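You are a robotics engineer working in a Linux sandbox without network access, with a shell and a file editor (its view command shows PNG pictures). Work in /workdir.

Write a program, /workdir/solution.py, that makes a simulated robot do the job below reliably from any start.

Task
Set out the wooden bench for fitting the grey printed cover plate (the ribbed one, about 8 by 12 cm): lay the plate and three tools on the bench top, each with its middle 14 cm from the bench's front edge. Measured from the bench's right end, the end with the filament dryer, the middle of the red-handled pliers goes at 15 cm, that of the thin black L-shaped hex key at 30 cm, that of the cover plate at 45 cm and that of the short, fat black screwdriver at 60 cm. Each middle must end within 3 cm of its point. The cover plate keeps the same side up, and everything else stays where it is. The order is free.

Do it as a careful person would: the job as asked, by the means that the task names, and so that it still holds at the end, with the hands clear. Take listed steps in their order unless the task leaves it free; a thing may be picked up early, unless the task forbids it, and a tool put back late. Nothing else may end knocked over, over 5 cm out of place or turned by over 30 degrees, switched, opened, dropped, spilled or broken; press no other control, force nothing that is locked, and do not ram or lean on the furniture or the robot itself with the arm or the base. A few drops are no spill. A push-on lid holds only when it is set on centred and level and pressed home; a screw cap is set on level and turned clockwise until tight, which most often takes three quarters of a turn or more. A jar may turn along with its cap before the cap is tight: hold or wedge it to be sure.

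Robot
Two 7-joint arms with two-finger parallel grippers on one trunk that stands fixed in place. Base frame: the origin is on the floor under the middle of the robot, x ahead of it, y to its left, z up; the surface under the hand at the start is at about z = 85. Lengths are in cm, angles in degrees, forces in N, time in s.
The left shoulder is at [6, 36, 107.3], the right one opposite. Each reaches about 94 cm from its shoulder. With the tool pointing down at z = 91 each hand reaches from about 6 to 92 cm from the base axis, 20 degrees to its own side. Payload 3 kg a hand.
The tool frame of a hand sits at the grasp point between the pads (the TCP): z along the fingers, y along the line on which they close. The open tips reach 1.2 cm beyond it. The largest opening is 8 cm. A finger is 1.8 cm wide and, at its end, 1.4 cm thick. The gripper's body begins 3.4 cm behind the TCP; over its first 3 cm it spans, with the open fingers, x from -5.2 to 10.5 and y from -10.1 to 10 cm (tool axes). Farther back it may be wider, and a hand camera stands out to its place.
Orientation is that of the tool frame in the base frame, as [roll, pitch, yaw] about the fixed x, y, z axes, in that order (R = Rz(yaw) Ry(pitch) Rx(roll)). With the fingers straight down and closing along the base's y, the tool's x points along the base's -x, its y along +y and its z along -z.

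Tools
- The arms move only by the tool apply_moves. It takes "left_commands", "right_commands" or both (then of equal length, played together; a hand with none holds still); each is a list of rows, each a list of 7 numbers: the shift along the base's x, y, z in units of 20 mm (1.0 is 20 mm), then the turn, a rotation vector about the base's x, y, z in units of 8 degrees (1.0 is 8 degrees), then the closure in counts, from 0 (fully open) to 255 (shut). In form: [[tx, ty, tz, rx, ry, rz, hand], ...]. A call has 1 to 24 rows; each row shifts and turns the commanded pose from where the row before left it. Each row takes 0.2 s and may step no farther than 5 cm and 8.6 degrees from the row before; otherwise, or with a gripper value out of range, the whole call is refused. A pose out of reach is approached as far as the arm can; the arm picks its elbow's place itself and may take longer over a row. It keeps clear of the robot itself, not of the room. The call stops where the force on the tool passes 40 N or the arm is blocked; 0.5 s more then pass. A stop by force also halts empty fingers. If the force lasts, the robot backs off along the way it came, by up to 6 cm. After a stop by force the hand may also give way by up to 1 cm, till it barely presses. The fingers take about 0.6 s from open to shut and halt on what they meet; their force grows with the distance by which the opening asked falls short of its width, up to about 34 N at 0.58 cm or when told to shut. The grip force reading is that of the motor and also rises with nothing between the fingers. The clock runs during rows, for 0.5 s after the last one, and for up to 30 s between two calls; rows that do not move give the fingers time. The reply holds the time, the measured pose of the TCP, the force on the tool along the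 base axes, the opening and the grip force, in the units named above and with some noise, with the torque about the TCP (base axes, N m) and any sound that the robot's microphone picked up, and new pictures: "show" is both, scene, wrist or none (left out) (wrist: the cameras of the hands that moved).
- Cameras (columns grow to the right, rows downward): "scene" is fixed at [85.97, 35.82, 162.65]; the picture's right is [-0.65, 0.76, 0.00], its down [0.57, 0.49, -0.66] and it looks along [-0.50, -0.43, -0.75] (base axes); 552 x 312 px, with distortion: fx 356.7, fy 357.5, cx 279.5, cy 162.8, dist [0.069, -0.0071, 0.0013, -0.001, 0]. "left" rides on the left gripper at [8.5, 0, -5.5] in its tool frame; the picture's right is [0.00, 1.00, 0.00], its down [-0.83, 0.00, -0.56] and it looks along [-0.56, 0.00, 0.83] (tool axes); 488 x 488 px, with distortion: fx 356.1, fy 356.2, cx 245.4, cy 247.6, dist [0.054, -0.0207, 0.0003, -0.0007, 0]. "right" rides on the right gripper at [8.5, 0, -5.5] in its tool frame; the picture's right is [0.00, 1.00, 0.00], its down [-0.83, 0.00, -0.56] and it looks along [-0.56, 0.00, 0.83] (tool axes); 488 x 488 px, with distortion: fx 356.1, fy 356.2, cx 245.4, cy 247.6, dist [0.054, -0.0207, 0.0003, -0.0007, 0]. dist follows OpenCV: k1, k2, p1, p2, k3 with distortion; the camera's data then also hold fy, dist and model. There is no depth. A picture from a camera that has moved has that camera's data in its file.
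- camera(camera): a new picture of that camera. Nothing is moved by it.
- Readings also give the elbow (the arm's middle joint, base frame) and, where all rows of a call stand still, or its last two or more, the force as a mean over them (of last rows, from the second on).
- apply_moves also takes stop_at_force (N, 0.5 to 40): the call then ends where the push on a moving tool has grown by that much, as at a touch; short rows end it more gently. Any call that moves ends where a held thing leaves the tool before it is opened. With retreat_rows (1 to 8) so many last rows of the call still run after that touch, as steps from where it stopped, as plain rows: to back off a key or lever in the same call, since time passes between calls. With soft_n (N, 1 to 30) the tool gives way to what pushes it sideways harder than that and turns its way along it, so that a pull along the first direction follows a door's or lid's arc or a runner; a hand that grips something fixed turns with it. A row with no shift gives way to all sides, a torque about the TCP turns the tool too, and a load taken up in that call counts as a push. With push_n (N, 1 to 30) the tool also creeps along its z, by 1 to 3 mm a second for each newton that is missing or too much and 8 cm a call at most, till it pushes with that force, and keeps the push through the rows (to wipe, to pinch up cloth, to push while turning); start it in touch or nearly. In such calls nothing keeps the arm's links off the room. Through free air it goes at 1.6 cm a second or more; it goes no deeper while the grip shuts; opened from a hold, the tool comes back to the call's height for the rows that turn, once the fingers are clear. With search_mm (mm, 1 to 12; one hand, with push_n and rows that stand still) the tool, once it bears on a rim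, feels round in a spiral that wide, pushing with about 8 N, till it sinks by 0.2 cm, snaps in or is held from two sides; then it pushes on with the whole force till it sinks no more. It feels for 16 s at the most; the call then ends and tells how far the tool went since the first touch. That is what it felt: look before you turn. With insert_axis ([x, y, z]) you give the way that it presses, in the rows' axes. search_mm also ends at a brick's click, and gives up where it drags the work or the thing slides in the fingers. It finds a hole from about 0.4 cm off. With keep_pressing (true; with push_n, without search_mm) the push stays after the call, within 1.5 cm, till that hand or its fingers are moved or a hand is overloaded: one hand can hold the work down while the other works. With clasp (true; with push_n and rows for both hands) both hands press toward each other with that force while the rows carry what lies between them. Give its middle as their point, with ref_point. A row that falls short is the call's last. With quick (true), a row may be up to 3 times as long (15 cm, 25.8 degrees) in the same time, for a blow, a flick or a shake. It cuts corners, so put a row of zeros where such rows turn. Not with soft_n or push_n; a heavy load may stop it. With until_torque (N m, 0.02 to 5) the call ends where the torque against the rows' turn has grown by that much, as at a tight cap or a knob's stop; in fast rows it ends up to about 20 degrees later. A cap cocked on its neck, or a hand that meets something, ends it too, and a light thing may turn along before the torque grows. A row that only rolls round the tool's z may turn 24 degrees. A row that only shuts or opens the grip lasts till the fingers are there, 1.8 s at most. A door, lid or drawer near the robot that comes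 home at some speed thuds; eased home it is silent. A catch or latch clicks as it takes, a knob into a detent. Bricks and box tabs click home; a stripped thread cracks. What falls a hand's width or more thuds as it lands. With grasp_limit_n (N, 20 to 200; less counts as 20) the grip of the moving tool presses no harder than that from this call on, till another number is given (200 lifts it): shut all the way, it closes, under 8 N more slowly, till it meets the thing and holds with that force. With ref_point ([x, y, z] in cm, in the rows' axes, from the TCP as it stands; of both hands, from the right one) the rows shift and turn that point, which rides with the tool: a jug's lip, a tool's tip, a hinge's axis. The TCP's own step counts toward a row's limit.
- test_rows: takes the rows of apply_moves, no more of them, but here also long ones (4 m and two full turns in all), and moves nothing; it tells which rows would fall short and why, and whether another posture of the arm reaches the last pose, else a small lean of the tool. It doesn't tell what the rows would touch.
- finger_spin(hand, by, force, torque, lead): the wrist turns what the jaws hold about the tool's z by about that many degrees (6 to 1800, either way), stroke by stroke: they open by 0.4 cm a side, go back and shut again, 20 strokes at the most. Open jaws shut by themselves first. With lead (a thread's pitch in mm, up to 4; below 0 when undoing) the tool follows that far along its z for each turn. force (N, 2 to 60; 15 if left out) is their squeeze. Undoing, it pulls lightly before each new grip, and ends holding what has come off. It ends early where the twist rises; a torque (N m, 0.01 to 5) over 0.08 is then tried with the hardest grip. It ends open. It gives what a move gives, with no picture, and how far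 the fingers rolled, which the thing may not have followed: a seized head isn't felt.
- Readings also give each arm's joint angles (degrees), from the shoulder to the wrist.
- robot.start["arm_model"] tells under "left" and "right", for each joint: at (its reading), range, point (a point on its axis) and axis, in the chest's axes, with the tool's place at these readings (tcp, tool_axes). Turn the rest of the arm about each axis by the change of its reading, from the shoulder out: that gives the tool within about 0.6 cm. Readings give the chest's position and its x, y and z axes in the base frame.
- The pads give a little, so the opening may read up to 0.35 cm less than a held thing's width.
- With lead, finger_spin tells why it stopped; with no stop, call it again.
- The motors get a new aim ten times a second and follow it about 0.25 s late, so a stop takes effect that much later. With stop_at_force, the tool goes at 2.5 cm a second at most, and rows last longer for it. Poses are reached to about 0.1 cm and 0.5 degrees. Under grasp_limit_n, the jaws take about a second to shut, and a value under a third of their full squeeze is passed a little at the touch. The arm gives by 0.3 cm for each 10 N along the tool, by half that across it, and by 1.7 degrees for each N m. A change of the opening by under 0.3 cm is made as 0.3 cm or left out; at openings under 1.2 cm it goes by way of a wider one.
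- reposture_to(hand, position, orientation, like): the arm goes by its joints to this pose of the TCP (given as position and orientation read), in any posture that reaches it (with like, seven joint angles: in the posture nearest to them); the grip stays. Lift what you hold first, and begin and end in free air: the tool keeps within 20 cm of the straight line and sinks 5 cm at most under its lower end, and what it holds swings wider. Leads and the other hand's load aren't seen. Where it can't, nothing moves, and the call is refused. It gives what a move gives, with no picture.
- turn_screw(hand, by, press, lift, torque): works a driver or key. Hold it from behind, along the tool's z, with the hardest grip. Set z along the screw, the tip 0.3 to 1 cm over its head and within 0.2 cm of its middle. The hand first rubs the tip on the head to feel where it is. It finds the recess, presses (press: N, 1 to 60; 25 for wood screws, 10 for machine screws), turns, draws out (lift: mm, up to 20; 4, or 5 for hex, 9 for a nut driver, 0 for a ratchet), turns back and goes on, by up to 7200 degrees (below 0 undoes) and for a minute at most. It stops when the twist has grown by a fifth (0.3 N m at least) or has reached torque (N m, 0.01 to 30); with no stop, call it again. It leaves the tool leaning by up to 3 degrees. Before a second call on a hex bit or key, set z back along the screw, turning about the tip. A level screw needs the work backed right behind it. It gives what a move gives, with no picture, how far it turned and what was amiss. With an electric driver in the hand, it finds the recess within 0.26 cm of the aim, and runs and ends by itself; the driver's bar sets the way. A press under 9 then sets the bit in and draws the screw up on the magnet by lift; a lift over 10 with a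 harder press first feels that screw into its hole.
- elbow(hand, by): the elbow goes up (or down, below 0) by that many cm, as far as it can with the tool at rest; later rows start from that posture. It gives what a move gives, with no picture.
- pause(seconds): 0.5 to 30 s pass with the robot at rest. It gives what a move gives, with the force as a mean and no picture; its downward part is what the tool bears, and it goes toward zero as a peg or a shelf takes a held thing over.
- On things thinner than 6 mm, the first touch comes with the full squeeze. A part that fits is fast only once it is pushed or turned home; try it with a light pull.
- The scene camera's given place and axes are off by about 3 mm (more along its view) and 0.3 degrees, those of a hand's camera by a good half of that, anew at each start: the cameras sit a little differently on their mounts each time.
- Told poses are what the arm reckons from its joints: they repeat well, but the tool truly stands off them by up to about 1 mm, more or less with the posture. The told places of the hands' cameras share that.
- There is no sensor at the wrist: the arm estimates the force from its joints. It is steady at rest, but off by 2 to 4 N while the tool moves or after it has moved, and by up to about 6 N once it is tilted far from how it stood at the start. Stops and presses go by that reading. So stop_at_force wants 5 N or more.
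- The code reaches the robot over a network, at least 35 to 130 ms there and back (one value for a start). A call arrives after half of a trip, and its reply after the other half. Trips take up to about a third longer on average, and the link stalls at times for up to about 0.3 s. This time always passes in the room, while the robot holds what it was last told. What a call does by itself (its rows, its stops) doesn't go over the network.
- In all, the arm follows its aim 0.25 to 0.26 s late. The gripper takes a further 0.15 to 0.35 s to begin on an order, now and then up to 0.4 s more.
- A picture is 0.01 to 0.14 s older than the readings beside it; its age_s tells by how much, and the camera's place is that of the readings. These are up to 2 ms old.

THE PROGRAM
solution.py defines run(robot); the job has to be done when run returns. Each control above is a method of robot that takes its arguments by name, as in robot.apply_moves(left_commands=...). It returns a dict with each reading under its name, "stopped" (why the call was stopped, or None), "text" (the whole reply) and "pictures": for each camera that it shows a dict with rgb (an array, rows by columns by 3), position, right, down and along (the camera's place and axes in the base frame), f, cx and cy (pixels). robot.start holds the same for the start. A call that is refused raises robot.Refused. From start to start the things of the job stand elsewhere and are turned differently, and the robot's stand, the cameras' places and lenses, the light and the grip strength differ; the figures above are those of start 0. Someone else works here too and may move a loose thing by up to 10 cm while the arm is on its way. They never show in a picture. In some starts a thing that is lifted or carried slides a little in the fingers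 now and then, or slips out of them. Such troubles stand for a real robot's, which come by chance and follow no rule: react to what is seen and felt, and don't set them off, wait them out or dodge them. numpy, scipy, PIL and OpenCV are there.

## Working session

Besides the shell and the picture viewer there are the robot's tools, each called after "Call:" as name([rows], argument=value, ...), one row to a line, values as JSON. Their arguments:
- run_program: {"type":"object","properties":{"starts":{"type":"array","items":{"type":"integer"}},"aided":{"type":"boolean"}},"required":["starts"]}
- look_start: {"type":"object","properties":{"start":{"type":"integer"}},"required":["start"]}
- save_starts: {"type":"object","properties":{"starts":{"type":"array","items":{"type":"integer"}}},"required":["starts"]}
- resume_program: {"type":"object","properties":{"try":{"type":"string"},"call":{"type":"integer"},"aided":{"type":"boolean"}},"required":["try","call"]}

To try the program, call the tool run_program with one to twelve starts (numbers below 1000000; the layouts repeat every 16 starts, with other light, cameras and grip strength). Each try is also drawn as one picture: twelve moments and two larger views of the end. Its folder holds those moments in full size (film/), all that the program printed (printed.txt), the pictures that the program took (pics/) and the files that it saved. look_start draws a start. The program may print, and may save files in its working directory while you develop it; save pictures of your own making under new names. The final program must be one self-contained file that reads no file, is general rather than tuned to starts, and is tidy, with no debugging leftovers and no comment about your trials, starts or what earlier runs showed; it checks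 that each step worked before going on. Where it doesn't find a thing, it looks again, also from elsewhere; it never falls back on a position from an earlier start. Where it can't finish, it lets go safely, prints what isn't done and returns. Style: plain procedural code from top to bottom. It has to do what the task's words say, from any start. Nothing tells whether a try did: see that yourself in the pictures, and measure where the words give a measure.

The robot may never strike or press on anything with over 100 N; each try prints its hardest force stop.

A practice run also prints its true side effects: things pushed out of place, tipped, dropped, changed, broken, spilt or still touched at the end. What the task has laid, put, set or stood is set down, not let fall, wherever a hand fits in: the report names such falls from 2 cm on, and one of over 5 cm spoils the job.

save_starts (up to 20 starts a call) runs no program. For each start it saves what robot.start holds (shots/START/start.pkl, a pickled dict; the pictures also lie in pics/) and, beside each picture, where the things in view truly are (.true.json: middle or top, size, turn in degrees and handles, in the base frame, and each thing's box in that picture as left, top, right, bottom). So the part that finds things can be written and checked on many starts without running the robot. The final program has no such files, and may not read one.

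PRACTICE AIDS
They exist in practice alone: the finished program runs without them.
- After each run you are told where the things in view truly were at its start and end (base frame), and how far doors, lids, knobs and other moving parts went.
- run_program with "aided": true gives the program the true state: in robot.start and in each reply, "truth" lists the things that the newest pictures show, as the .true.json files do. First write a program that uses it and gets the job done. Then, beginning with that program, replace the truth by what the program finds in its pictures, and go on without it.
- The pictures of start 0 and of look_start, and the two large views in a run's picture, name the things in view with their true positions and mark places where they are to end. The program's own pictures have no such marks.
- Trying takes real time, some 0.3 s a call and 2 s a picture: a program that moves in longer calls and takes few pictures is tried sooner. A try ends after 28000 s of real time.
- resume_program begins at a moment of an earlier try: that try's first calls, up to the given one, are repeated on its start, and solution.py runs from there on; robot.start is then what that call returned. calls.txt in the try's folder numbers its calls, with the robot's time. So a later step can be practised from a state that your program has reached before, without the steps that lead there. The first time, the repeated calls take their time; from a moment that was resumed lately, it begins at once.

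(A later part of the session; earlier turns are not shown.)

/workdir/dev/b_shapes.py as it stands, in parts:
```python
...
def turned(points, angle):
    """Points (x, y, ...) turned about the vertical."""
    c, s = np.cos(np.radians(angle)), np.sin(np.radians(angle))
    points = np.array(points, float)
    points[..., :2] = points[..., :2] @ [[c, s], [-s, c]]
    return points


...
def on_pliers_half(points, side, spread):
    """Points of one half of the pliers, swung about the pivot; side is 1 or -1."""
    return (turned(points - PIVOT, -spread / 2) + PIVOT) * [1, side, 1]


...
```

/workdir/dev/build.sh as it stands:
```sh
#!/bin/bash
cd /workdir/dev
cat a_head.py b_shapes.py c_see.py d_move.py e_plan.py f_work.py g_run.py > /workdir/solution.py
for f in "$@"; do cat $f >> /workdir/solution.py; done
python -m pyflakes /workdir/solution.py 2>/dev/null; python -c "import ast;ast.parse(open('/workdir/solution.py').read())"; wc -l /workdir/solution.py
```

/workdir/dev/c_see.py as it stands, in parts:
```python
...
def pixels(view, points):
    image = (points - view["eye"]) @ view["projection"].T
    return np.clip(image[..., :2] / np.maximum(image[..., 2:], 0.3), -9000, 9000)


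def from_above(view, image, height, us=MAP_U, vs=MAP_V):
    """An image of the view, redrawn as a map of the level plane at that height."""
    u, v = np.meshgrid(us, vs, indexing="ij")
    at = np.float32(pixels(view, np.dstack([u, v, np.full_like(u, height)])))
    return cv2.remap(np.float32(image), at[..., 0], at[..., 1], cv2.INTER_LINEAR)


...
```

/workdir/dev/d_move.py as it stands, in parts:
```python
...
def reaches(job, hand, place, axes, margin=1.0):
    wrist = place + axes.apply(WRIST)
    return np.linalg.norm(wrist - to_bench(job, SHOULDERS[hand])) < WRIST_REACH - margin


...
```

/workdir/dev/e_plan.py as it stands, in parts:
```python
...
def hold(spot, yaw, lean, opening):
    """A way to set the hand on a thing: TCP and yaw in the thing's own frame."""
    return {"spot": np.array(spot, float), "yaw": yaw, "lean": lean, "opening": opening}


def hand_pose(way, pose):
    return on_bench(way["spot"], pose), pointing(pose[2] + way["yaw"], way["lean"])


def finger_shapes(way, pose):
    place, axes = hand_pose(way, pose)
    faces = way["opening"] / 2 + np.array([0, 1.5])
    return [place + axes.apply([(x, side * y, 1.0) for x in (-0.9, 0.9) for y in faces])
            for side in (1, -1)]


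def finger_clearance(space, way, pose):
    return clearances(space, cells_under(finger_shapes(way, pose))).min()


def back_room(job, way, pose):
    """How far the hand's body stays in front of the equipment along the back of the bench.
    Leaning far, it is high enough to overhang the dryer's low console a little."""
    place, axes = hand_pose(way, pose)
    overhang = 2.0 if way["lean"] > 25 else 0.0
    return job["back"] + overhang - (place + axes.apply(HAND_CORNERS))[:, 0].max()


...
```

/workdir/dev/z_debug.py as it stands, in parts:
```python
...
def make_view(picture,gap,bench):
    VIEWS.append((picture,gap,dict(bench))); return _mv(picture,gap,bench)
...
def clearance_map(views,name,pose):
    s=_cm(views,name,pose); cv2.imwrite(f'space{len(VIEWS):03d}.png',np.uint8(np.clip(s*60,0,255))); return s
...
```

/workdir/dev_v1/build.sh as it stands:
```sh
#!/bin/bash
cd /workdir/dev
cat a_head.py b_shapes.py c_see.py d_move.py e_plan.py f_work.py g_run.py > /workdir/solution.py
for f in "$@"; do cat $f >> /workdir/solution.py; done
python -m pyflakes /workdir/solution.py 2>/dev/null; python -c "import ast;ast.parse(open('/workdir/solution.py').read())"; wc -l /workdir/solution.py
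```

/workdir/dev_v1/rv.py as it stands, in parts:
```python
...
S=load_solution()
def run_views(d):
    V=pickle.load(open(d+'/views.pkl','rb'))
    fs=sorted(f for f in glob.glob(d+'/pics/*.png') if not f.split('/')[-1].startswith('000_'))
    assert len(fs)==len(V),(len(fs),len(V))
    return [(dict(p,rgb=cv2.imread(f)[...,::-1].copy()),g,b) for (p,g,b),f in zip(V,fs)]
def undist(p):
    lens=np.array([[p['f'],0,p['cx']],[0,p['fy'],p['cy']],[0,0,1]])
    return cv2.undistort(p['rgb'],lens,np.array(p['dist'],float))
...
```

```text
truly, at the end (base frame, cm): pliers middle [58.4, -34.1, 85.8], turned -81.0 degrees; finishing bench top top [73.0, 41.0, 85.0], turned -90.0 degrees; grey printed cover plate middle [58.8, -3.8, 86.0], turned 0.0 degrees; stubby screwdriver middle [59.1, 11.5, 86.6], turned -91.0 degrees; hex key middle [59.0, -19.0, 85.2], turned 0.0 degrees; heater lead middle [96.9, 14.5, 106.5]; brass insert of the green block middle [76.5, 20.0, 86.6], slid to 0.0 (shut 0.0, open 0.6); insert press handle middle [97.2, 22.4, 104.9], slid to -0.0 (shut 0.0, open 6.0); green printed block middle [76.5, 20.0, 85.7], turned -90.0 degrees; brass insert of the grey block middle [77.5, 12.0, 86.6], slid to 0.0 (shut 0.0, open 0.6); brass insert of the white block middle [77.0, 28.0, 86.6], slid to 0.0 (shut 0.0, open 0.6); dryer dial middle [84.4, -25.0, 88.7], turned to -35.0 degrees (shut -35.0, open 35.0); grey printed block middle [77.5, 12.0, 85.7], turned -90.0 degrees; white printed block middle [77.0, 28.0, 85.7], turned -90.0 degrees; orange desiccant cartridge middle [77.0, -41.0, 86.5], turned -30.0 degrees; dryer start key middle [84.6, -40.0, 88.8], slid to -0.0 (shut 0.0, open 0.3)
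truly, parts that move: brass insert of the grey block slides from 0 (shut) to 6 (open) mm: 0 at the start, 0 to 0 on the way, 0 at the end; brass insert of the green block slides from 0 (shut) to 6 (open) mm: 0 at the start, 0 to 0 on the way, 0 at the end; dryer dial turns from -35 (shut) to 35 (open) degrees: -35 at the start, -35 to -35 on the way, -35 at the end; dryer start key slides from 0 (shut) to 3 (open) mm: -0 at the start, -0 to -0 on the way, -0 at the end; brass insert of the white block slides from 0 (shut) to 6 (open) mm: 0 at the start, 0 to 0 on the way, 0 at the end; insert press handle slides from 0 (shut) to 60 (open) mm: -0 at the start, -0 to -0 on the way, -0 at the end; insert press switch turns from -35 (shut) to 35 (open) degrees: -35 at the start, -35 to -35 on the way, -35 at the end; dryer lid turns from 0 (shut) to 100 (open) degrees: -0 at the start, -0 to -0 on the way, -0 at the end
Done: pliers, last seen 0.4 cm from the goal.
Done: hex key, last seen 0.3 cm from the goal.
Done: screwdriver, last seen 0.1 cm from the goal.
Done: cover plate, last seen 0.3 cm from the goal.

start 58: the program ran to its end; ended at 202 s after 112 calls; force stops 0; side effects: none; picture: runs/015_start58/film.png
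truly, at the start (base frame, cm): pliers middle [78.1, -15.0, 85.8], turned -82.0 degrees; finishing bench top top [73.0, 51.0, 85.0], turned -90.0 degrees; grey printed cover plate middle [81.9, -0.9, 86.0], turned 0.0 degrees; stubby screwdriver middle [68.9, 25.2, 86.6], turned -90.0 degrees; hex key middle [53.5, 32.6, 85.2], turned 0.0 degrees; orange desiccant cartridge middle [77.0, -31.0, 86.5], turned -30.0 degrees; dryer start key middle [84.6, -30.0, 88.8], slid to -0.0 (shut 0.0, open 0.3); dryer dial middle [84.4, -15.0, 88.7], turned to -35.0 degrees (shut -35.0, open 35.0); brass insert of the green block middle [76.5, 30.0, 86.6], slid to 0.0 (shut 0.0, open 0.6); green printed block middle [76.5, 30.0, 85.7], turned -90.0 degrees; brass insert of the white block middle [77.0, 38.0, 86.6], slid to 0.0 (shut 0.0, open 0.6); brass insert of the grey block middle [77.5, 22.0, 86.6], slid to 0.0 (shut 0.0, open 0.6); white printed block middle [77.0, 38.0, 85.7], turned -90.0 degrees; grey printed block middle [77.5, 22.0, 85.7], turned -90.0 degrees; dryer lid middle [100.6, -22.1, 98.2], turned to -0.0 degrees (shut 0.0, open 100.0); support scrap middle [74.5, 52.3, 86.0], turned -97.0 degrees
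truly, at the end (base frame, cm): pliers middle [58.1, -24.3, 85.8], turned -80.0 degrees; finishing bench top top [73.0, 51.0, 85.0], turned -90.0 degrees; grey printed cover plate middle [58.9, 6.0, 86.0], turned 0.0 degrees; stubby screwdriver middle [58.9, 20.6, 86.6], turned -93.0 degrees; hex key middle [59.0, -9.3, 85.2], turned 0.0 degrees; heater lead middle [96.9, 24.5, 106.5]; brass insert of the green block middle [76.5, 30.0, 86.6], slid to 0.0 (shut 0.0, open 0.6); insert press handle middle [97.2, 32.5, 104.9], slid to -0.0 (shut 0.0, open 6.0); green printed block middle [76.5, 30.0, 85.7], turned -90.0 degrees; brass insert of the grey block middle [77.5, 22.0, 86.6], slid to 0.0 (shut 0.0, open 0.6); brass insert of the white block middle [77.0, 38.0, 86.6], slid to 0.0 (shut 0.0, open 0.6); grey printed block middle [77.5, 22.0, 85.7], turned -90.0 degrees; dryer dial middle [84.4, -15.0, 88.7], turned to -35.0 degrees (shut -35.0, open 35.0); white printed block middle [77.0, 38.0, 85.7], turned -90.0 degrees; orange desiccant cartridge middle [77.0, -31.0, 86.5], turned -30.0 degrees; dryer start key middle [84.6, -30.0, 88.8], slid to -0.0 (shut 0.0, open 0.3)
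truly, parts that move: dryer start key slides from 0 (shut) to 3 (open) mm: -0 at the start, -0 to -0 on the way, -0 at the end; dryer dial turns from -35 (shut) to 35 (open) degrees: -35 at the start, -35 to -35 on the way, -35 at the end; brass insert of the green block slides from 0 (shut) to 6 (open) mm: 0 at the start, 0 to 0 on the way, 0 at the end; brass insert of the white block slides from 0 (shut) to 6 (open) mm: 0 at the start, 0 to 0 on the way, 0 at the end; brass insert of the grey block slides from 0 (shut) to 6 (open) mm: 0 at the start, 0 to 0 on the way, 0 at the end; dryer lid turns from 0 (shut) to 100 (open) degrees: -0 at the start, -0 to -0 on the way, -0 at the end; insert press handle slides from 0 (shut) to 60 (open) mm: -0 at the start, -0 to -0 on the way, -0 at the end; insert press switch turns from -35 (shut) to 35 (open) degrees: -35 at the start, -35 to -35 on the way, -35 at the end
Done: pliers, last seen 0.3 cm from the goal.
Done: hex key, last seen 0.3 cm from the goal.
Done: screwdriver, last seen 0.2 cm from the goal.
Done: cover plate, last seen 0.2 cm from the goal.

start 59: the program ran to its end; ended at 190 s after 112 calls; force stops 0; side effects: none; picture: runs/015_start59/film.png
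truly, at the start (base frame, cm): pliers middle [81.6, -21.6, 85.8], turned -82.0 degrees; finishing bench top top [78.0, 46.0, 85.0], turned -90.0 degrees; grey printed cover plate middle [77.4, -5.1, 86.0], turned 0.0 degrees; stubby screwdriver middle [74.9, 13.6, 86.6], turned -90.0 degrees; hex key middle [64.6, 25.5, 85.2], turned 0.0 degrees; brass insert of the green block middle [81.5, 25.0, 86.6], slid to 0.0 (shut 0.0, open 0.6); green printed block middle [81.5, 25.0, 85.7], turned -90.0 degrees; brass insert of the grey block middle [82.5, 17.0, 86.6], slid to 0.0 (shut 0.0, open 0.6); grey printed block middle [82.5, 17.0, 85.7], turned -90.0 degrees; brass insert of the white block middle [82.0, 33.0, 86.6], slid to 0.0 (shut 0.0, open 0.6); orange desiccant cartridge middle [82.0, -36.0, 86.5], turned -30.0 degrees; white printed block middle [82.0, 33.0, 85.7], turned -90.0 degrees; dryer dial middle [89.4, -20.0, 88.7], turned to -35.0 degrees (shut -35.0, open 35.0); sanding block middle [84.0, 6.0, 86.5], turned -5.0 degrees; dryer start key middle [89.6, -35.0, 88.8], slid to -0.0 (shut 0.0, open 0.3); heater lead middle [101.9, 19.5, 106.5]
truly, at the end (base frame, cm): pliers middle [63.6, -29.3, 85.8], turned -81.0 degrees; finishing bench top top [78.0, 46.0, 85.0], turned -90.0 degrees; grey printed cover plate middle [63.9, 1.0, 86.0], turned 0.0 degrees; stubby screwdriver middle [64.3, 16.1, 86.6], turned -91.0 degrees; hex key middle [64.3, -13.8, 85.2], turned 0.0 degrees; heater lead middle [101.9, 19.5, 106.5]; brass insert of the green block middle [81.5, 25.0, 86.6], slid to 0.0 (shut 0.0, open 0.6); insert press handle middle [102.2, 27.4, 104.9], slid to -0.0 (shut 0.0, open 6.0); green printed block middle [81.5, 25.0, 85.7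], turned -90.0 degrees; brass insert of the grey block middle [82.5, 17.0, 86.6], slid to 0.0 (shut 0.0, open 0.6); brass insert of the white block middle [82.0, 33.0, 86.6], slid to 0.0 (shut 0.0, open 0.6); grey printed block middle [82.5, 17.0, 85.7], turned -90.0 degrees; dryer dial middle [89.4, -20.0, 88.7], turned to -35.0 degrees (shut -35.0, open 35.0); white printed block middle [82.0, 33.0, 85.7], turned -90.0 degrees; orange desiccant cartridge middle [82.0, -36.0, 86.5], turned -30.0 degrees; dryer start key middle [89.6, -35.0, 88.8], slid to -0.0 (shut 0.0, open 0.3)
truly, parts that move: brass insert of the green block slides from 0 (shut) to 6 (open) mm: 0 at the start, 0 to 0 on the way, 0 at the end; brass insert of the grey block slides from 0 (shut) to 6 (open) mm: 0 at the start, 0 to 0 on the way, 0 at the end; brass insert of the white block slides from 0 (shut) to 6 (open) mm: 0 at the start, 0 to 0 on the way, 0 at the end; dryer dial turns from -35 (shut) to 35 (open) degrees: -35 at the start, -35 to -35 on the way, -35 at the end; dryer start key slides from 0 (shut) to 3 (open) mm: -0 at the start, -0 to -0 on the way, -0 at the end; insert press handle slides from 0 (shut) to 60 (open) mm: -0 at the start, -0 to -0 on the way, -0 at the end; dryer lid turns from 0 (shut) to 100 (open) degrees: -0 at the start, -0 to -0 on the way, -0 at the end; insert press switch turns from -35 (shut) to 35 (open) degrees: -35 at the start, -35 to -35 on the way, -35 at the end
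Done: pliers, last seen 0.4 cm from the goal.
Done: hex key, last seen 0.2 cm from the goal.
Done: screwdriver, last seen 0.4 cm from the goal.
Done: cover plate, last seen 0.3 cm from the goal.
```

View /workdir/runs/015_start51/film.png

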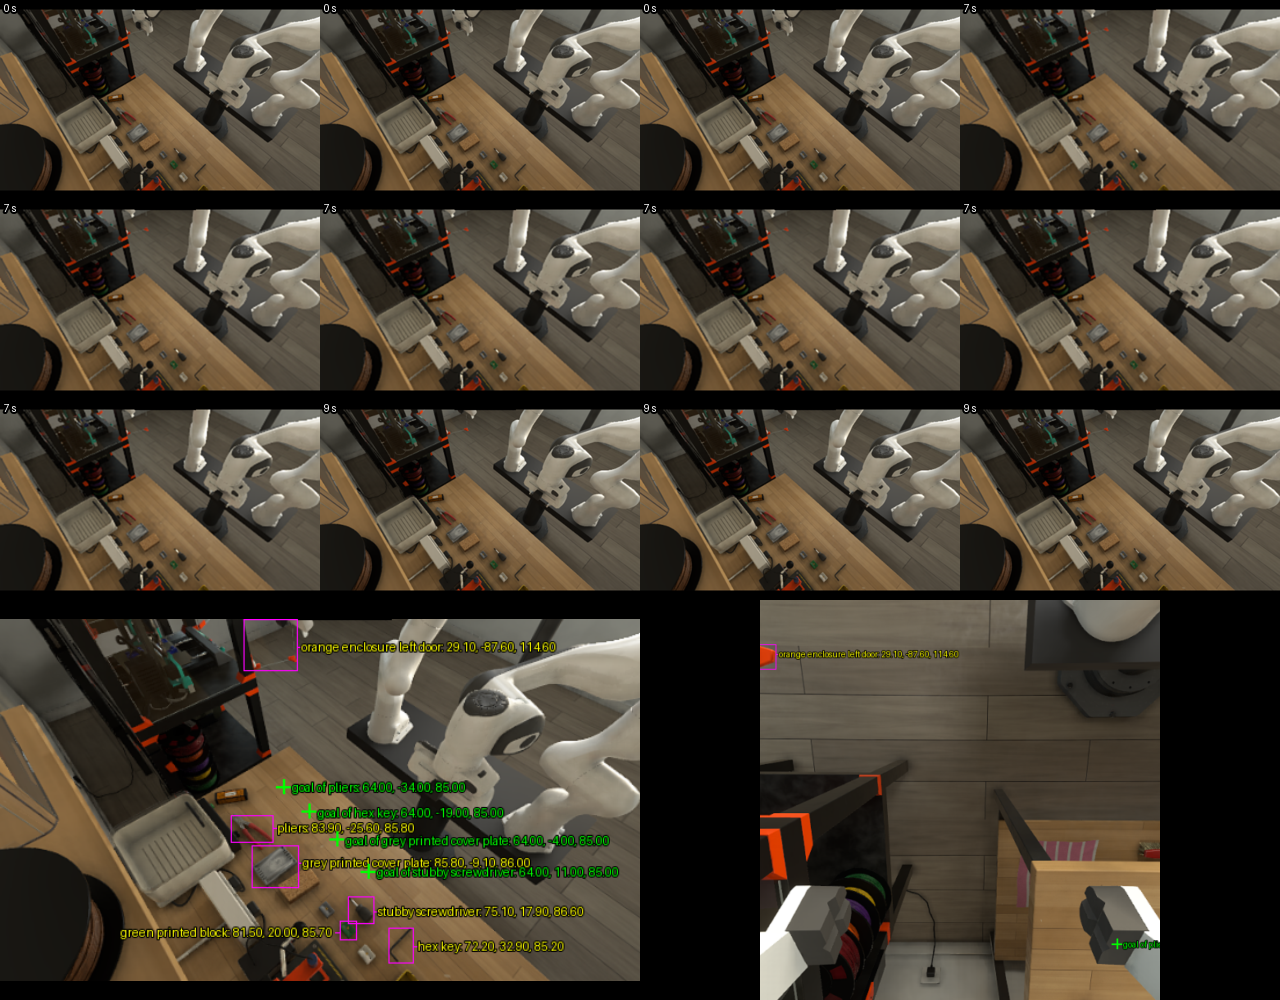

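```bash
cd /workdir/runs/015_start51; cat calls.txt; ls pics; python - <<'E'
import json,glob,cv2,numpy as np
ims=[]
for f in sorted(glob.glob('pics/*right.json')):
    d=json.load(open(f)); print(f,d['position'],d['along'])
    ims.append(cv2.imread(f[:-5]+'.png'))
cv2.imwrite('/workdir/viz/s51.png',np.vstack([np.hstack(ims[:3]),np.hstack(ims[3:6])]))
E
```

```text
1 1.3 s apply_moves
2 1.4 s camera
3 2.7 s apply_moves
4 2.8 s camera
5 4.7 s apply_moves
6 4.8 s camera
7 7.2 s apply_moves
8 7.2 s camera
9 9.4 s apply_moves
10 9.4 s camera
000_left.json
000_left.png
000_right.json
000_right.png
000_scene.json
000_scene.png
002_right.json
002_right.png
004_right.json
004_right.png
006_right.json
006_right.png
009_right.json
009_right.png
011_right.json
011_right.png
pics/000_right.json [26.73, -66.02, 112.69] [0.5615, 0.0002, -0.8275]
pics/002_right.json [27.11, -71.06, 129.95] [0.251, 0.0016, -0.968]
pics/004_right.json [27.24, -76.84, 129.67] [0.2506, -0.0264, -0.9677]
pics/006_right.json [17.41, -71.02, 129.99] [0.2399, 0.0084, -0.9708]
pics/009_right.json [37.07, -71.12, 130.06] [0.2443, 0.0043, -0.9697]
pics/011_right.json [27.4, -61.06, 129.97] [0.24, -0.0047, -0.9707]
```

Call:
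save_starts(starts=[1000,1001,1002,1003,1004,1005,1006,1007,1008,1009,1010,1011,1012,1013,1014,1015,1016,1017,1018,1019])

```text
shots/1000: start.pkl, pics/000_scene.true.json, pics/000_right.true.json, pics/000_left.true.json
shots/1001: start.pkl, pics/000_scene.true.json, pics/000_right.true.json, pics/000_left.true.json
shots/1002: start.pkl, pics/000_scene.true.json, pics/000_right.true.json, pics/000_left.true.json
shots/1003: start.pkl, pics/000_scene.true.json, pics/000_right.true.json, pics/000_left.true.json
shots/1004: start.pkl, pics/000_scene.true.json, pics/000_right.true.json, pics/000_left.true.json
shots/1005: start.pkl, pics/000_scene.true.json, pics/000_right.true.json, pics/000_left.true.json
shots/1006: start.pkl, pics/000_scene.true.json, pics/000_right.true.json, pics/000_left.true.json
shots/1007: start.pkl, pics/000_scene.true.json, pics/000_right.true.json, pics/000_left.true.json
shots/1008: start.pkl, pics/000_scene.true.json, pics/000_right.true.json, pics/000_left.true.json
shots/1009: start.pkl, pics/000_scene.true.json, pics/000_right.true.json, pics/000_left.true.json
shots/1010: start.pkl, pics/000_scene.true.json, pics/000_right.true.json, pics/000_left.true.json
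shots/1011: start.pkl, pics/000_scene.true.json, pics/000_right.true.json, pics/000_left.true.json
shots/1012: start.pkl, pics/000_scene.true.json, pics/000_right.true.json, pics/000_left.true.json
shots/1013: start.pkl, pics/000_scene.true.json, pics/000_right.true.json, pics/000_left.true.json
shots/1014: start.pkl, pics/000_scene.true.json, pics/000_right.true.json, pics/000_left.true.json
shots/1015: start.pkl, pics/000_scene.true.json, pics/000_right.true.json, pics/000_left.true.json
shots/1016: start.pkl, pics/000_scene.true.json, pics/000_right.true.json, pics/000_left.true.json
shots/1017: start.pkl, pics/000_scene.true.json, pics/000_right.true.json, pics/000_left.true.json
shots/1018: start.pkl, pics/000_scene.true.json, pics/000_right.true.json, pics/000_left.true.json
shots/1019: start.pkl, pics/000_scene.true.json, pics/000_right.true.json, pics/000_left.true.json
```

View /workdir/runs/015_start55/film.png

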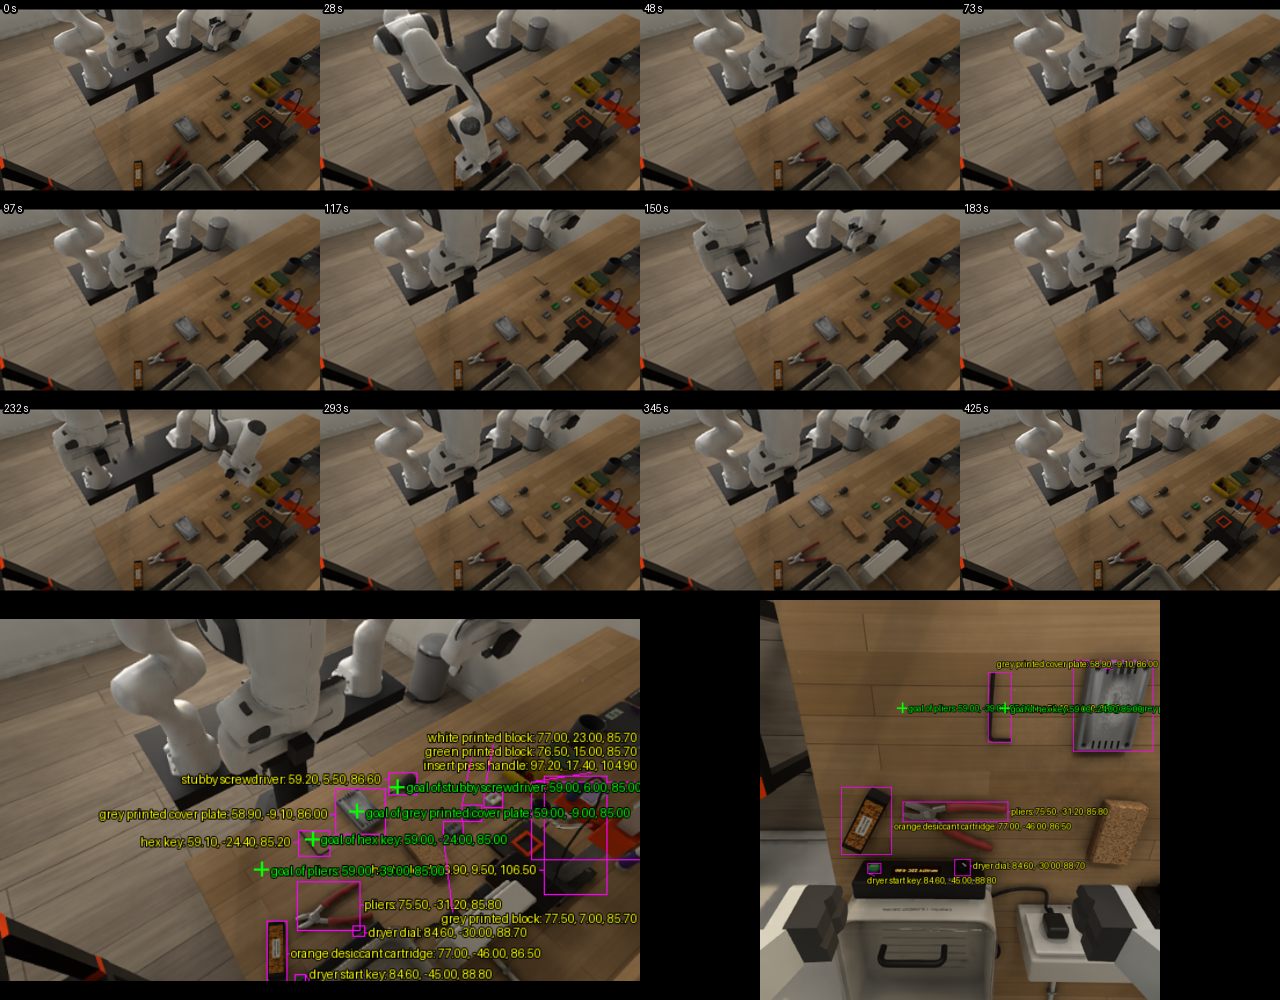

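```bash
cd /workdir; dev/build.sh z_debug.py; python - <<'E'
import json,glob,re,numpy as np
rows={}
for f in glob.glob('runs/*/pics/000_right.json')+glob.glob('shots/*/pics/000_right.json'):
    n=int(re.search(r'(?:start|shots/)(\d+)',f)[1])
    r=json.load(open(f)); l=json.load(open(f.replace('right','left')))
    if abs(r['along'][0]-.56)>.03: print('odd',f); continue
    rows[n]=(np.array(r['position'])+[8.5,0,-5.5],np.array(l['position'])+[8.5,0,-5.5])
for k in range(16):
    print(k,' | '.join(f"{n}: R{rows[n][0].round().astype(int).tolist()} L{rows[n][1].round().astype(int).tolist()}".replace(' ','') for n in sorted(rows) if n%16==k))
E
```

```text
880 /workdir/solution.py
0 0:R[46,-24,115]L[50,26,111] | 32:R[52,-21,107]L[59,28,111] | 48:R[57,-28,108]L[52,25,112] | 1008:R[48,-24,115]L[47,21,110]
1 1:R[58,-33,111]L[53,18,117] | 33:R[57,-24,114]L[59,18,117] | 49:R[60,-27,112]L[47,22,115] | 1009:R[61,-26,109]L[50,21,110]
2 2:R[60,-26,116]L[46,23,110] | 18:R[55,-24,110]L[52,16,107] | 34:R[60,-33,111]L[50,20,115] | 50:R[49,-28,109]L[50,23,115] | 1010:R[52,-23,113]L[49,18,111]
3 3:R[51,-27,113]L[52,25,112] | 19:R[57,-28,108]L[65,19,111] | 35:R[50,-20,111]L[52,15,107] | 51:R[35,-66,107]L[49,16,116] | 1011:R[48,-24,112]L[61,21,111]
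4 4:R[49,-15,108]L[50,27,106] | 20:R[49,-18,106]L[54,18,110] | 52:R[56,-29,110]L[51,22,115] | 1012:R[58,-21,110]L[49,20,109]
5 5:R[51,-27,107]L[53,25,111] | 21:R[51,-25,113]L[60,19,112] | 37:R[62,-20,115]L[52,18,112] | 53:R[58,-29,108]L[57,18,106] | 1013:R[54,-20,112]L[50,25,109]
6 6:R[61,-22,117]L[46,25,106] | 22:R[57,-26,110]L[50,29,114] | 38:R[49,-25,108]L[60,33,115] | 54:R[56,-16,108]L[58,33,112] | 1014:R[56,-21,109]L[55,19,109]
7 7:R[50,-34,110]L[62,10,112] | 23:R[57,-33,108]L[50,18,117] | 55:R[48,-26,116]L[56,16,113] | 1015:R[52,-38,113]L[56,18,107]
8 8:R[60,-25,107]L[53,21,113] | 24:R[52,-20,112]L[62,21,116] | 56:R[57,-33,116]L[50,19,109] | 1000:R[52,-30,106]L[54,24,113] | 1016:R[52,-23,110]L[56,23,109]
9 9:R[59,-35,110]L[55,13,111] | 25:R[58,-37,114]L[54,22,107] | 41:R[59,-36,112]L[60,14,115] | 57:R[54,-31,106]L[60,13,116] | 1001:R[51,-24,115]L[65,17,106] | 1017:R[61,-32,114]L[65,17,111]
10 10:R[56,-23,116]L[56,25,115] | 26:R[64,-17,109]L[54,33,114] | 58:R[64,-26,112]L[51,29,111] | 1002:R[52,-15,106]L[56,33,115] | 1018:R[62,-19,116]L[58,24,117]
11 11:R[53,-29,116]L[50,26,115] | 27:R[60,-32,116]L[53,17,111] | 59:R[58,-22,114]L[60,22,117] | 1003:R[47,-26,111]L[49,22,115] | 1019:R[57,-28,110]L[58,26,113]
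12 12:R[54,-30,111]L[50,21,107] | 28:R[61,-29,109]L[59,21,117] | 44:R[52,-23,108]L[65,19,116] | 1004:R[52,-22,109]L[54,21,111]
13 13:R[59,-30,109]L[57,16,115] | 29:R[46,-33,108]L[66,22,112] | 1005:R[32,-69,107]L[53,16,114]
14 14:R[56,-25,110]L[64,21,110] | 30:R[52,-35,112]L[53,15,112] | 1006:R[54,-34,107]L[58,12,105]
15 15:R[57,-31,112]L[56,12,107] | 31:R[50,-34,106]L[65,24,106] | 47:R[60,-34,107]L[66,13,108] | 1007:R[57,-36,106]L[64,14,114]
```

Call:
run_program(starts=[55])

```text
start 55: the program ran to its end; ended at 330 s after 190 calls; force stops 0; side effects: none; picture: runs/017_start55/film.png
truly, at the start (base frame, cm): pliers middle [79.3, -31.3, 85.8], turned -82.0 degrees; finishing bench top top [73.0, 36.0, 85.0], turned -90.0 degrees; grey printed cover plate middle [71.7, -15.4, 86.0], turned 0.0 degrees; stubby screwdriver middle [67.8, 13.6, 86.6], turned -90.0 degrees; hex key middle [58.0, 22.8, 85.2], turned 0.0 degrees; brass insert of the green block middle [76.5, 15.0, 86.6], slid to 0.0 (shut 0.0, open 0.6); green printed block middle [76.5, 15.0, 85.7], turned -90.0 degrees; brass insert of the white block middle [77.0, 23.0, 86.6], slid to 0.0 (shut 0.0, open 0.6); white printed block middle [77.0, 23.0, 85.7], turned -90.0 degrees; brass insert of the grey block middle [77.5, 7.0, 86.6], slid to 0.0 (shut 0.0, open 0.6); grey printed block middle [77.5, 7.0, 85.7], turned -90.0 degrees; support scrap middle [74.5, 37.3, 86.0], turned -97.0 degrees; yellow scrap tray middle [77.5, 36.5, 87.0], turned 0.0 degrees; support scrap middle [77.5, 36.5, 86.0], turned -88.0 degrees; sanding block middle [79.0, -4.0, 86.5], turned -5.0 degrees; support scrap middle [80.5, 35.7, 86.0], turned -79.0 degrees
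truly, at the end (base frame, cm): pliers middle [58.7, -38.7, 85.8], turned -147.0 degrees; finishing bench top top [73.0, 36.0, 85.0], turned -90.0 degrees; grey printed cover plate middle [59.0, -9.1, 86.0], turned 0.0 degrees; stubby screwdriver middle [59.1, 5.7, 86.6], turned -90.0 degrees; hex key middle [59.0, -24.5, 85.2], turned 0.0 degrees; heater lead middle [96.9, 9.5, 106.5]; brass insert of the green block middle [76.5, 15.0, 86.6], slid to 0.0 (shut 0.0, open 0.6); insert press handle middle [97.2, 17.4, 104.9], slid to -0.0 (shut 0.0, open 6.0); green printed block middle [76.5, 15.0, 85.7], turned -90.0 degrees; brass insert of the grey block middle [77.5, 7.0, 86.6], slid to 0.0 (shut 0.0, open 0.6); brass insert of the white block middle [77.0, 23.0, 86.6], slid to 0.0 (shut 0.0, open 0.6); grey printed block middle [77.5, 7.0, 85.7], turned -90.0 degrees; dryer dial middle [84.4, -30.0, 88.7], turned to -35.0 degrees (shut -35.0, open 35.0); white printed block middle [77.0, 23.0, 85.7], turned -90.0 degrees; orange desiccant cartridge middle [77.0, -46.0, 86.5], turned -30.0 degrees; dryer start key middle [84.6, -45.0, 88.8], slid to -0.0 (shut 0.0, open 0.3)
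truly, parts that move: brass insert of the green block slides from 0 (shut) to 6 (open) mm: 0 at the start, 0 to 0 on the way, 0 at the end; brass insert of the white block slides from 0 (shut) to 6 (open) mm: 0 at the start, 0 to 0 on the way, 0 at the end; brass insert of the grey block slides from 0 (shut) to 6 (open) mm: 0 at the start, 0 to 0 on the way, 0 at the end; insert press handle slides from 0 (shut) to 60 (open) mm: -0 at the start, -0 to -0 on the way, -0 at the end; dryer dial turns from -35 (shut) to 35 (open) degrees: -35 at the start, -35 to -35 on the way, -35 at the end; dryer start key slides from 0 (shut) to 3 (open) mm: -0 at the start, -0 to -0 on the way, -0 at the end; dryer lid turns from 0 (shut) to 100 (open) degrees: -0 at the start, -0 to -0 on the way, -0 at the end; insert press switch turns from -35 (shut) to 35 (open) degrees: -35 at the start, -35 to -35 on the way, -35 at the end
No longer in the same place: hex key.
Attempt 1 at the hex key: the approach was broken off.
Done: pliers, last seen 0.5 cm from the goal.
Done: hex key, last seen 0.4 cm from the goal.
Done: screwdriver, last seen 0.1 cm from the goal.
Done: cover plate, last seen 0.2 cm from the goal.
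```

```bash
cd /workdir; grep -v "match\] #[0-9]* h45" runs/017_start55/log.txt | head -56 | cut -c1-175; echo; head -50 runs/015_start55/calls.txt | tr '\n' ';' | sed 's/apply_moves/M/g; s/camera/C/g'
```

```text
  [find_bench] {'origin': array([ 45.055, -54.335,  85.   ]), 'yaw': np.float64(-1.7763568394002505e-13)} back 40.5
  [survey] t9.4 n2 {'hex key': [12.92, 76.96, 0.76, 0.0], 'screwdriver': [22.66, 67.78, 268.66, 0.0], 'cover plate': [26.58, 38.52, 0.12, 0.0], 'pliers': [35.03, 22.67, 279.2,
  [match] #5 h26 pliers [34.98, 22.78, 279.15, 0.1] fit 0.99 shown 1.00
  [best_grip] right pliers None 
  [best_hook] right None 
  [best_route] [[-5.0, -0.6]] overlap 0.00
  [best_press] right pliers spot [4.6, 0.0, 2.51] yaw -279 lean 15 open 0.3
  [best_route] [[-5.0, -0.6]] overlap 0.00
  [match] #6 h14 pliers [34.94, 22.91, 279.74, -0.08] fit 0.97 shown 0.84
  [match] #7 h10 pliers [34.9, 22.93, 280.9, -0.54] fit 0.92 shown 0.69
  [shift] t26.4 right by [0.06, 0.0, -1.47] -> [35.7, 18.32, 3.04] gap 0.34 F [-0.4, 0.3, 1.1] 
  [shift] t29.4 right by [0.02, -0.08, -1.33] -> [35.76, 18.16, 2.5] gap 0.34 F [0.0, 0.2, 2.1] stopped in row 12 (right hand): the force on the tool changed by as much as was
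  [shift] t30.2 right by [0.0, 0.0, -0.25] -> [35.76, 18.16, 2.48] gap 0.34 F [0.6, -0.6, 5.7] 
  [shift] t32.8 right by [-5.0, -0.6, 0.0] -> [30.87, 17.71, 2.46] gap 0.31 F [4.2, 1.5, 2.7] 
  [work_on] ==== right pliers: None
  [survey] t44.4 n2 {'pliers': [34.32, 21.47, 245.98, 0.27], 'cover plate': [26.67, 38.57, -0.25, 0.0], 'hex key': [13.01, 76.94, 0.3, 0.0], 'screwdriver': [22.72, 67.82, 268.
  [match] #10 h26 pliers [34.28, 21.63, 246.39, 0.34] fit 0.94 shown 1.00
  [best_grip] right pliers None 
  [best_hook] right None 
  [best_route] [[-5, 0]] overlap 0.00
  [best_press] right pliers spot [4.6, 0.0, 2.51] yaw -246 lean 15 open 0.3
  [best_route] [[-5.0, 0.0]] overlap 0.00
  [match] #11 h14 pliers [34.32, 21.88, 246.48, 0.35] fit 0.92 shown 0.95
  [match] #12 h10 pliers [34.25, 21.89, 247.3, 0.48] fit 0.96 shown 0.81
  [shift] t61.9 right by [0.07, -0.01, -1.47] -> [32.53, 17.69, 3.05] gap 0.28 F [0.0, -0.2, 0.6] 
  [shift] t64.6 right by [-0.04, -0.02, -1.34] -> [32.52, 17.65, 2.53] gap 0.28 F [-0.3, -0.6, 1.8] stopped in row 10 (right hand): the force on the tool changed by as much as
  [shift] t65.4 right by [0.0, 0.0, -0.25] -> [32.51, 17.64, 2.49] gap 0.28 F [-1.2, -0.8, 5.5] 
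  [shift] t68.1 right by [-5.04, -0.25, 0.0] -> [27.58, 17.48, 2.43] gap 0.28 F [4.6, 1.0, 2.8] 
  [work_on] ==== right pliers: None
  [survey] t79.2 n2 {'pliers': [32.63, 20.3, 228.62, 0.16], 'cover plate': [26.62, 38.5, -0.05, 0.0], 'hex key': [13.04, 76.96, 0.49, 0.0], 'screwdriver': [22.72, 67.72, 268.9
  [match] #15 h26 pliers [32.59, 20.35, 228.6, 0.09] fit 0.92 shown 1.00
  [best_grip] right pliers spot [5.4, 0.0, 1.4] yaw -180 lean 0 open 4.6 clear 2.20 room 2.4
  [best_hook] right None 
  [best_route] [[-5, 0]] overlap 0.00
  [best_press] right pliers spot [4.6, 0.0, 2.51] yaw -229 lean 15 open 0.3
  [best_route] [[-5.0, 0.0]] overlap 0.00
  [match] #16 h14 pliers [32.69, 20.62, 228.68, 0.55] fit 0.89 shown 1.00
  [match] #17 h10 pliers [32.72, 20.72, 229.42, -0.05] fit 0.94 shown 0.78
  [shift] t95.5 right by [0.5, -0.02, -2.02] -> [29.6, 17.19, 4.47] gap 0.42 F [0.0, -1.2, -1.0] 
  [shift] t97.0 right by [0.06, -0.02, -1.36] -> [29.68, 17.16, 3.1] gap 0.42 F [0.7, -0.7, -1.1] 
  [shift] t99.7 right by [-0.02, 0.01, -1.39] -> [29.64, 17.1, 2.5] gap 0.42 F [0.6, -0.6, 0.2] stopped in row 10 (right hand): the force on the tool changed by as much as was
  [shift] t100.5 right by [0.0, 0.0, -0.25] -> [29.65, 17.1, 2.49] gap 0.42 F [-0.9, -0.6, 4.6] 
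  [shift] t103.2 right by [-5.11, -0.26, 0.0] -> [24.77, 16.97, 2.44] gap 0.42 F [3.8, 1.0, 2.6] 
  [work_on] ==== right pliers: None
  [survey] t114.0 n2 {'pliers': [30.41, 19.13, 213.02, 0.18], 'cover plate': [26.74, 38.57, -0.11, 0.0], 'hex key': [13.0, 76.93, 0.15, 0.0], 'screwdriver': [22.7, 67.77, 268.
  [match] #20 h26 pliers [30.43, 19.32, 212.71, 0.25] fit 0.96 shown 1.00
  [best_grip] right pliers spot [0.6, 0.0, 1.4] yaw -180 lean 0 open 7.2 clear 3.55 room 3.2
  [best_route] [[-16.43, -4.32]] overlap 0.00
  [match] #21 h15 pliers [30.43, 19.37, 211.98, 0.02] fit 0.96 shown 1.00
  [match] #22 h11 pliers [30.38, 19.41, 211.95, 0.17] fit 0.90 shown 1.00
  [shift] t129.9 right by [-0.03, 0.02, -2.1] -> [29.92, 19.14, 3.39] gap 7.2 F [0.1, -1.2, 0.1] 
  [shift] t131.5 right by [-0.05, -0.04, -1.99] -> [29.86, 19.07, 1.39] gap 7.2 F [0.7, 0.1, -0.3] 
  [shift] t133.2 right by [0, 0, 0] -> [29.85, 19.07, 1.35] gap 4.79 F [0.8, -0.2, -0.4] 
  [best_route] [[-16.38, -4.41]] overlap 0.00
  [shift] t134.3 right by [0.0, 0.0, 1.5] -> [29.84, 19.07, 2.82] gap 4.79 F [0.7, -0.1, -3.8] 
  [shift] t136.7 right by [-16.38, -4.41, 0.0] -> [13.51, 14.62, 2.84] gap 4.79 F [1.3, -0.2, -2.1] 

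1 1.2 s M;2 1.3 s C;3 2.9 s M;4 3.0 s C;5 3.2 s C;6 4.5 s M;7 4.6 s C;8 8.9 s M;9 9.0 s C;10 13.6 s M;11 15.5 s M;12 15.6 s C;13 18.1 s M;14 19.3 s M;15 19.4 s C;16 20.8 s M;17 20.9 s C;18 22.9 s M;19 24.3 s M;20 27.6 s M;21 28.4 s M;22 31.1 s M;23 32.9 s M;24 34.7 s M;25 36.8 s M;26 36.9 s C;27 42.3 s M;28 42.4 s C;29 48.3 s M;30 49.9 s M;31 50.0 s C;32 53.3 s M;33 54.6 s M;34 54.7 s C;35 56.1 s M;36 56.2 s C;37 58.0 s M;38 59.1 s M;39 60.7 s M;40 62.9 s M;41 63.0 s C;42 67.8 s M;43 67.9 s C;44 73.1 s M;45 74.7 s M;46 74.9 s C;47 78.1 s M;48 79.3 s M;49 79.5 s C;50 80.8 s M;
```

```bash
cd /workdir/dev; cat > t_55.py <<'E'
from rv import *
d='/workdir/runs/017_start55'
V=run_views(d); i=5
job={'bench':V[i][2],'back':40.5,'failed':[]}
pose=np.array([34.98, 22.78, 279.15, 0.1])
views=[S.make_view(*V[k]) for k in (3,4,5)]
space=S.clearance_map(views,'pliers',pose)
for m in (1.15,.95,.75):
  for lean in (20,28):
    side=1; head=np.array([4.7,1.25,0]); handle=S.on_pliers_half(np.array([-4.6,2.7,0]),1,0)
    behind=S.turned(head-handle,90)/np.linalg.norm(head-handle); yaw=np.degrees(np.arctan2(behind[1],behind[0]))
    way=S.hold((head+handle)/2+m*behind+[0,0,1.8],yaw,lean,8)
    print(m,lean,'room',round(S.back_room(job,way,pose),2),'clear',S.finger_clearance(space,way,pose),S.reaches(job,'right',*S.hand_pose(way,pose)),S.hand_pose(way,pose)[0].round(2),[f[:,0].max().round(2) for f in S.finger_shapes(way,pose)])
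ims=[]
for k in (3,5,7):
    p,g,b=V[k]; v=S.make_view(p,g,b); im=cv2.resize(undist(p)[...,::-1],None,fx=1.3,fy=1.3)
    for u,h,c in ((40,0,(0,255,0)),(40,5,(0,255,255)),(40,7,(255,0,255)),(44,7,(255,255,0))):
        q=np.int32((S.pixels(v,np.array([[u,5,h],[u,28,h]],float))+.5)*1.3); cv2.line(im,tuple(q[0].tolist()),tuple(q[1].tolist()),c,1)
    ims.append(im)
cv2.imwrite('/workdir/viz/c55.png',np.hstack(ims))
E
python t_55.py
```

```text
1.15 20 room -0.98 clear 0.0 True [38.09 23.05  1.8 ] [np.float64(39.26), np.float64(39.3)]
1.15 28 room 1.88 clear 0.0 True [38.09 23.05  1.8 ] [np.float64(39.33), np.float64(39.38)]
0.95 20 room -0.78 clear 0.0 True [37.89 23.05  1.8 ] [np.float64(39.06), np.float64(39.1)]
0.95 28 room 2.08 clear 0.0 True [37.89 23.05  1.8 ] [np.float64(39.13), np.float64(39.18)]
0.75 20 room -0.58 clear 0.0 True [37.69 23.05  1.8 ] [np.float64(38.86), np.float64(38.9)]
0.75 28 room 2.28 clear 0.0 True [37.69 23.05  1.8 ] [np.float64(38.93), np.float64(38.98)]
```

View /workdir/viz/c55.png

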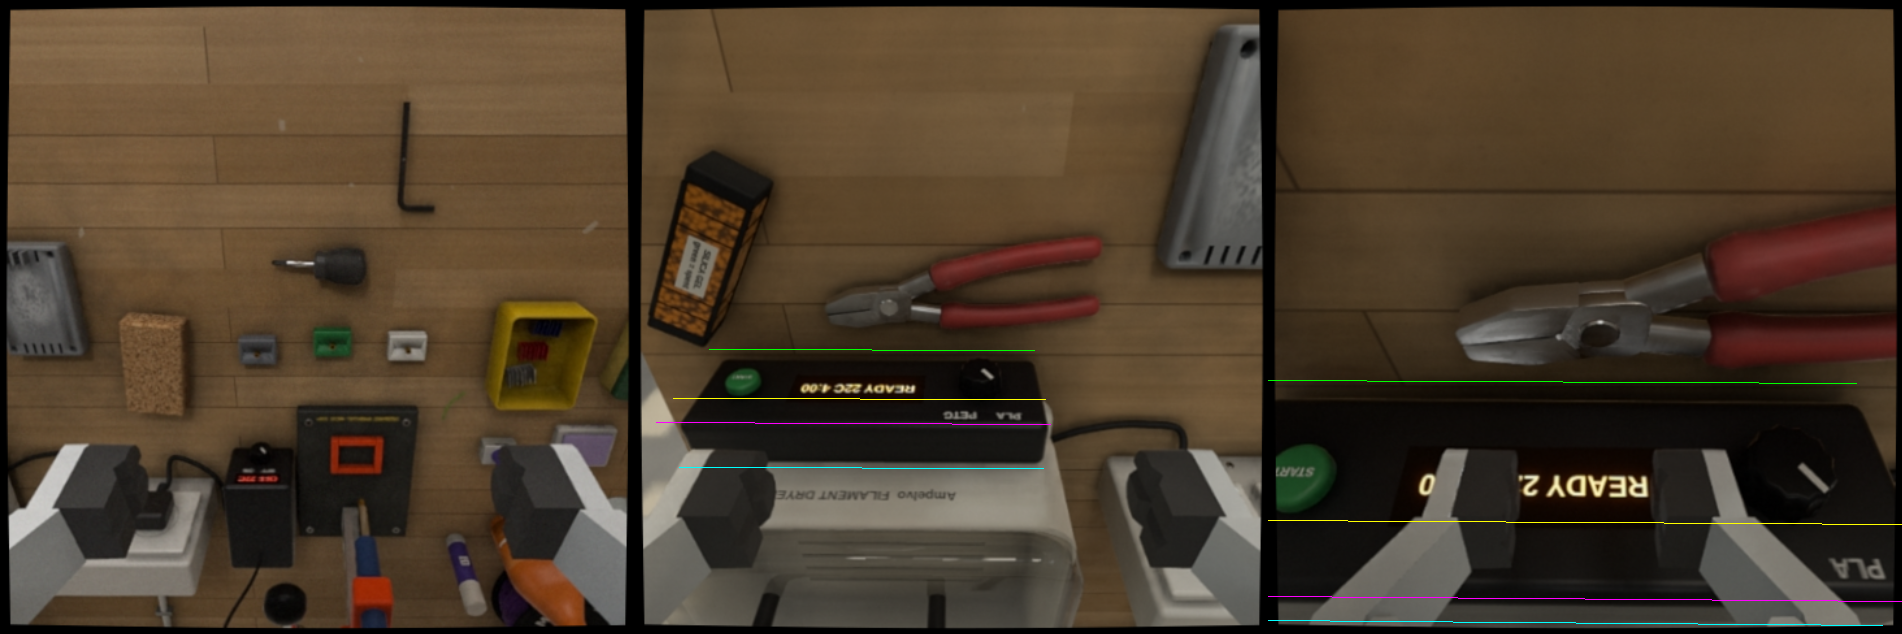

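```bash
cd /workdir/dev; cat >> t_55.py <<'E'
ims=[]
sl=(slice(int(22/.25),int(50/.25)),slice(0,int(45/.25)))
ims.append(np.clip(space*60,0,255)[sl])
for v in views[1:]:
    for key,h in (('wood',0),('cork',3)):
        ims.append(255*S.from_above(v,v[key]*v['seen'],h)[sl])
ims.append(255*S.from_above(views[2],views[2]['dark'],0)[sl])
ims=[cv2.resize(np.uint8(np.pad(x,1,constant_values=128)),None,fx=2.5,fy=2.5,interpolation=0) for x in ims]
cv2.imwrite('/workdir/viz/c55.png',np.vstack([np.hstack(ims[:3]),np.hstack(ims[3:])]))
E
python t_55.py >/dev/null
```

```text
(no output)
```

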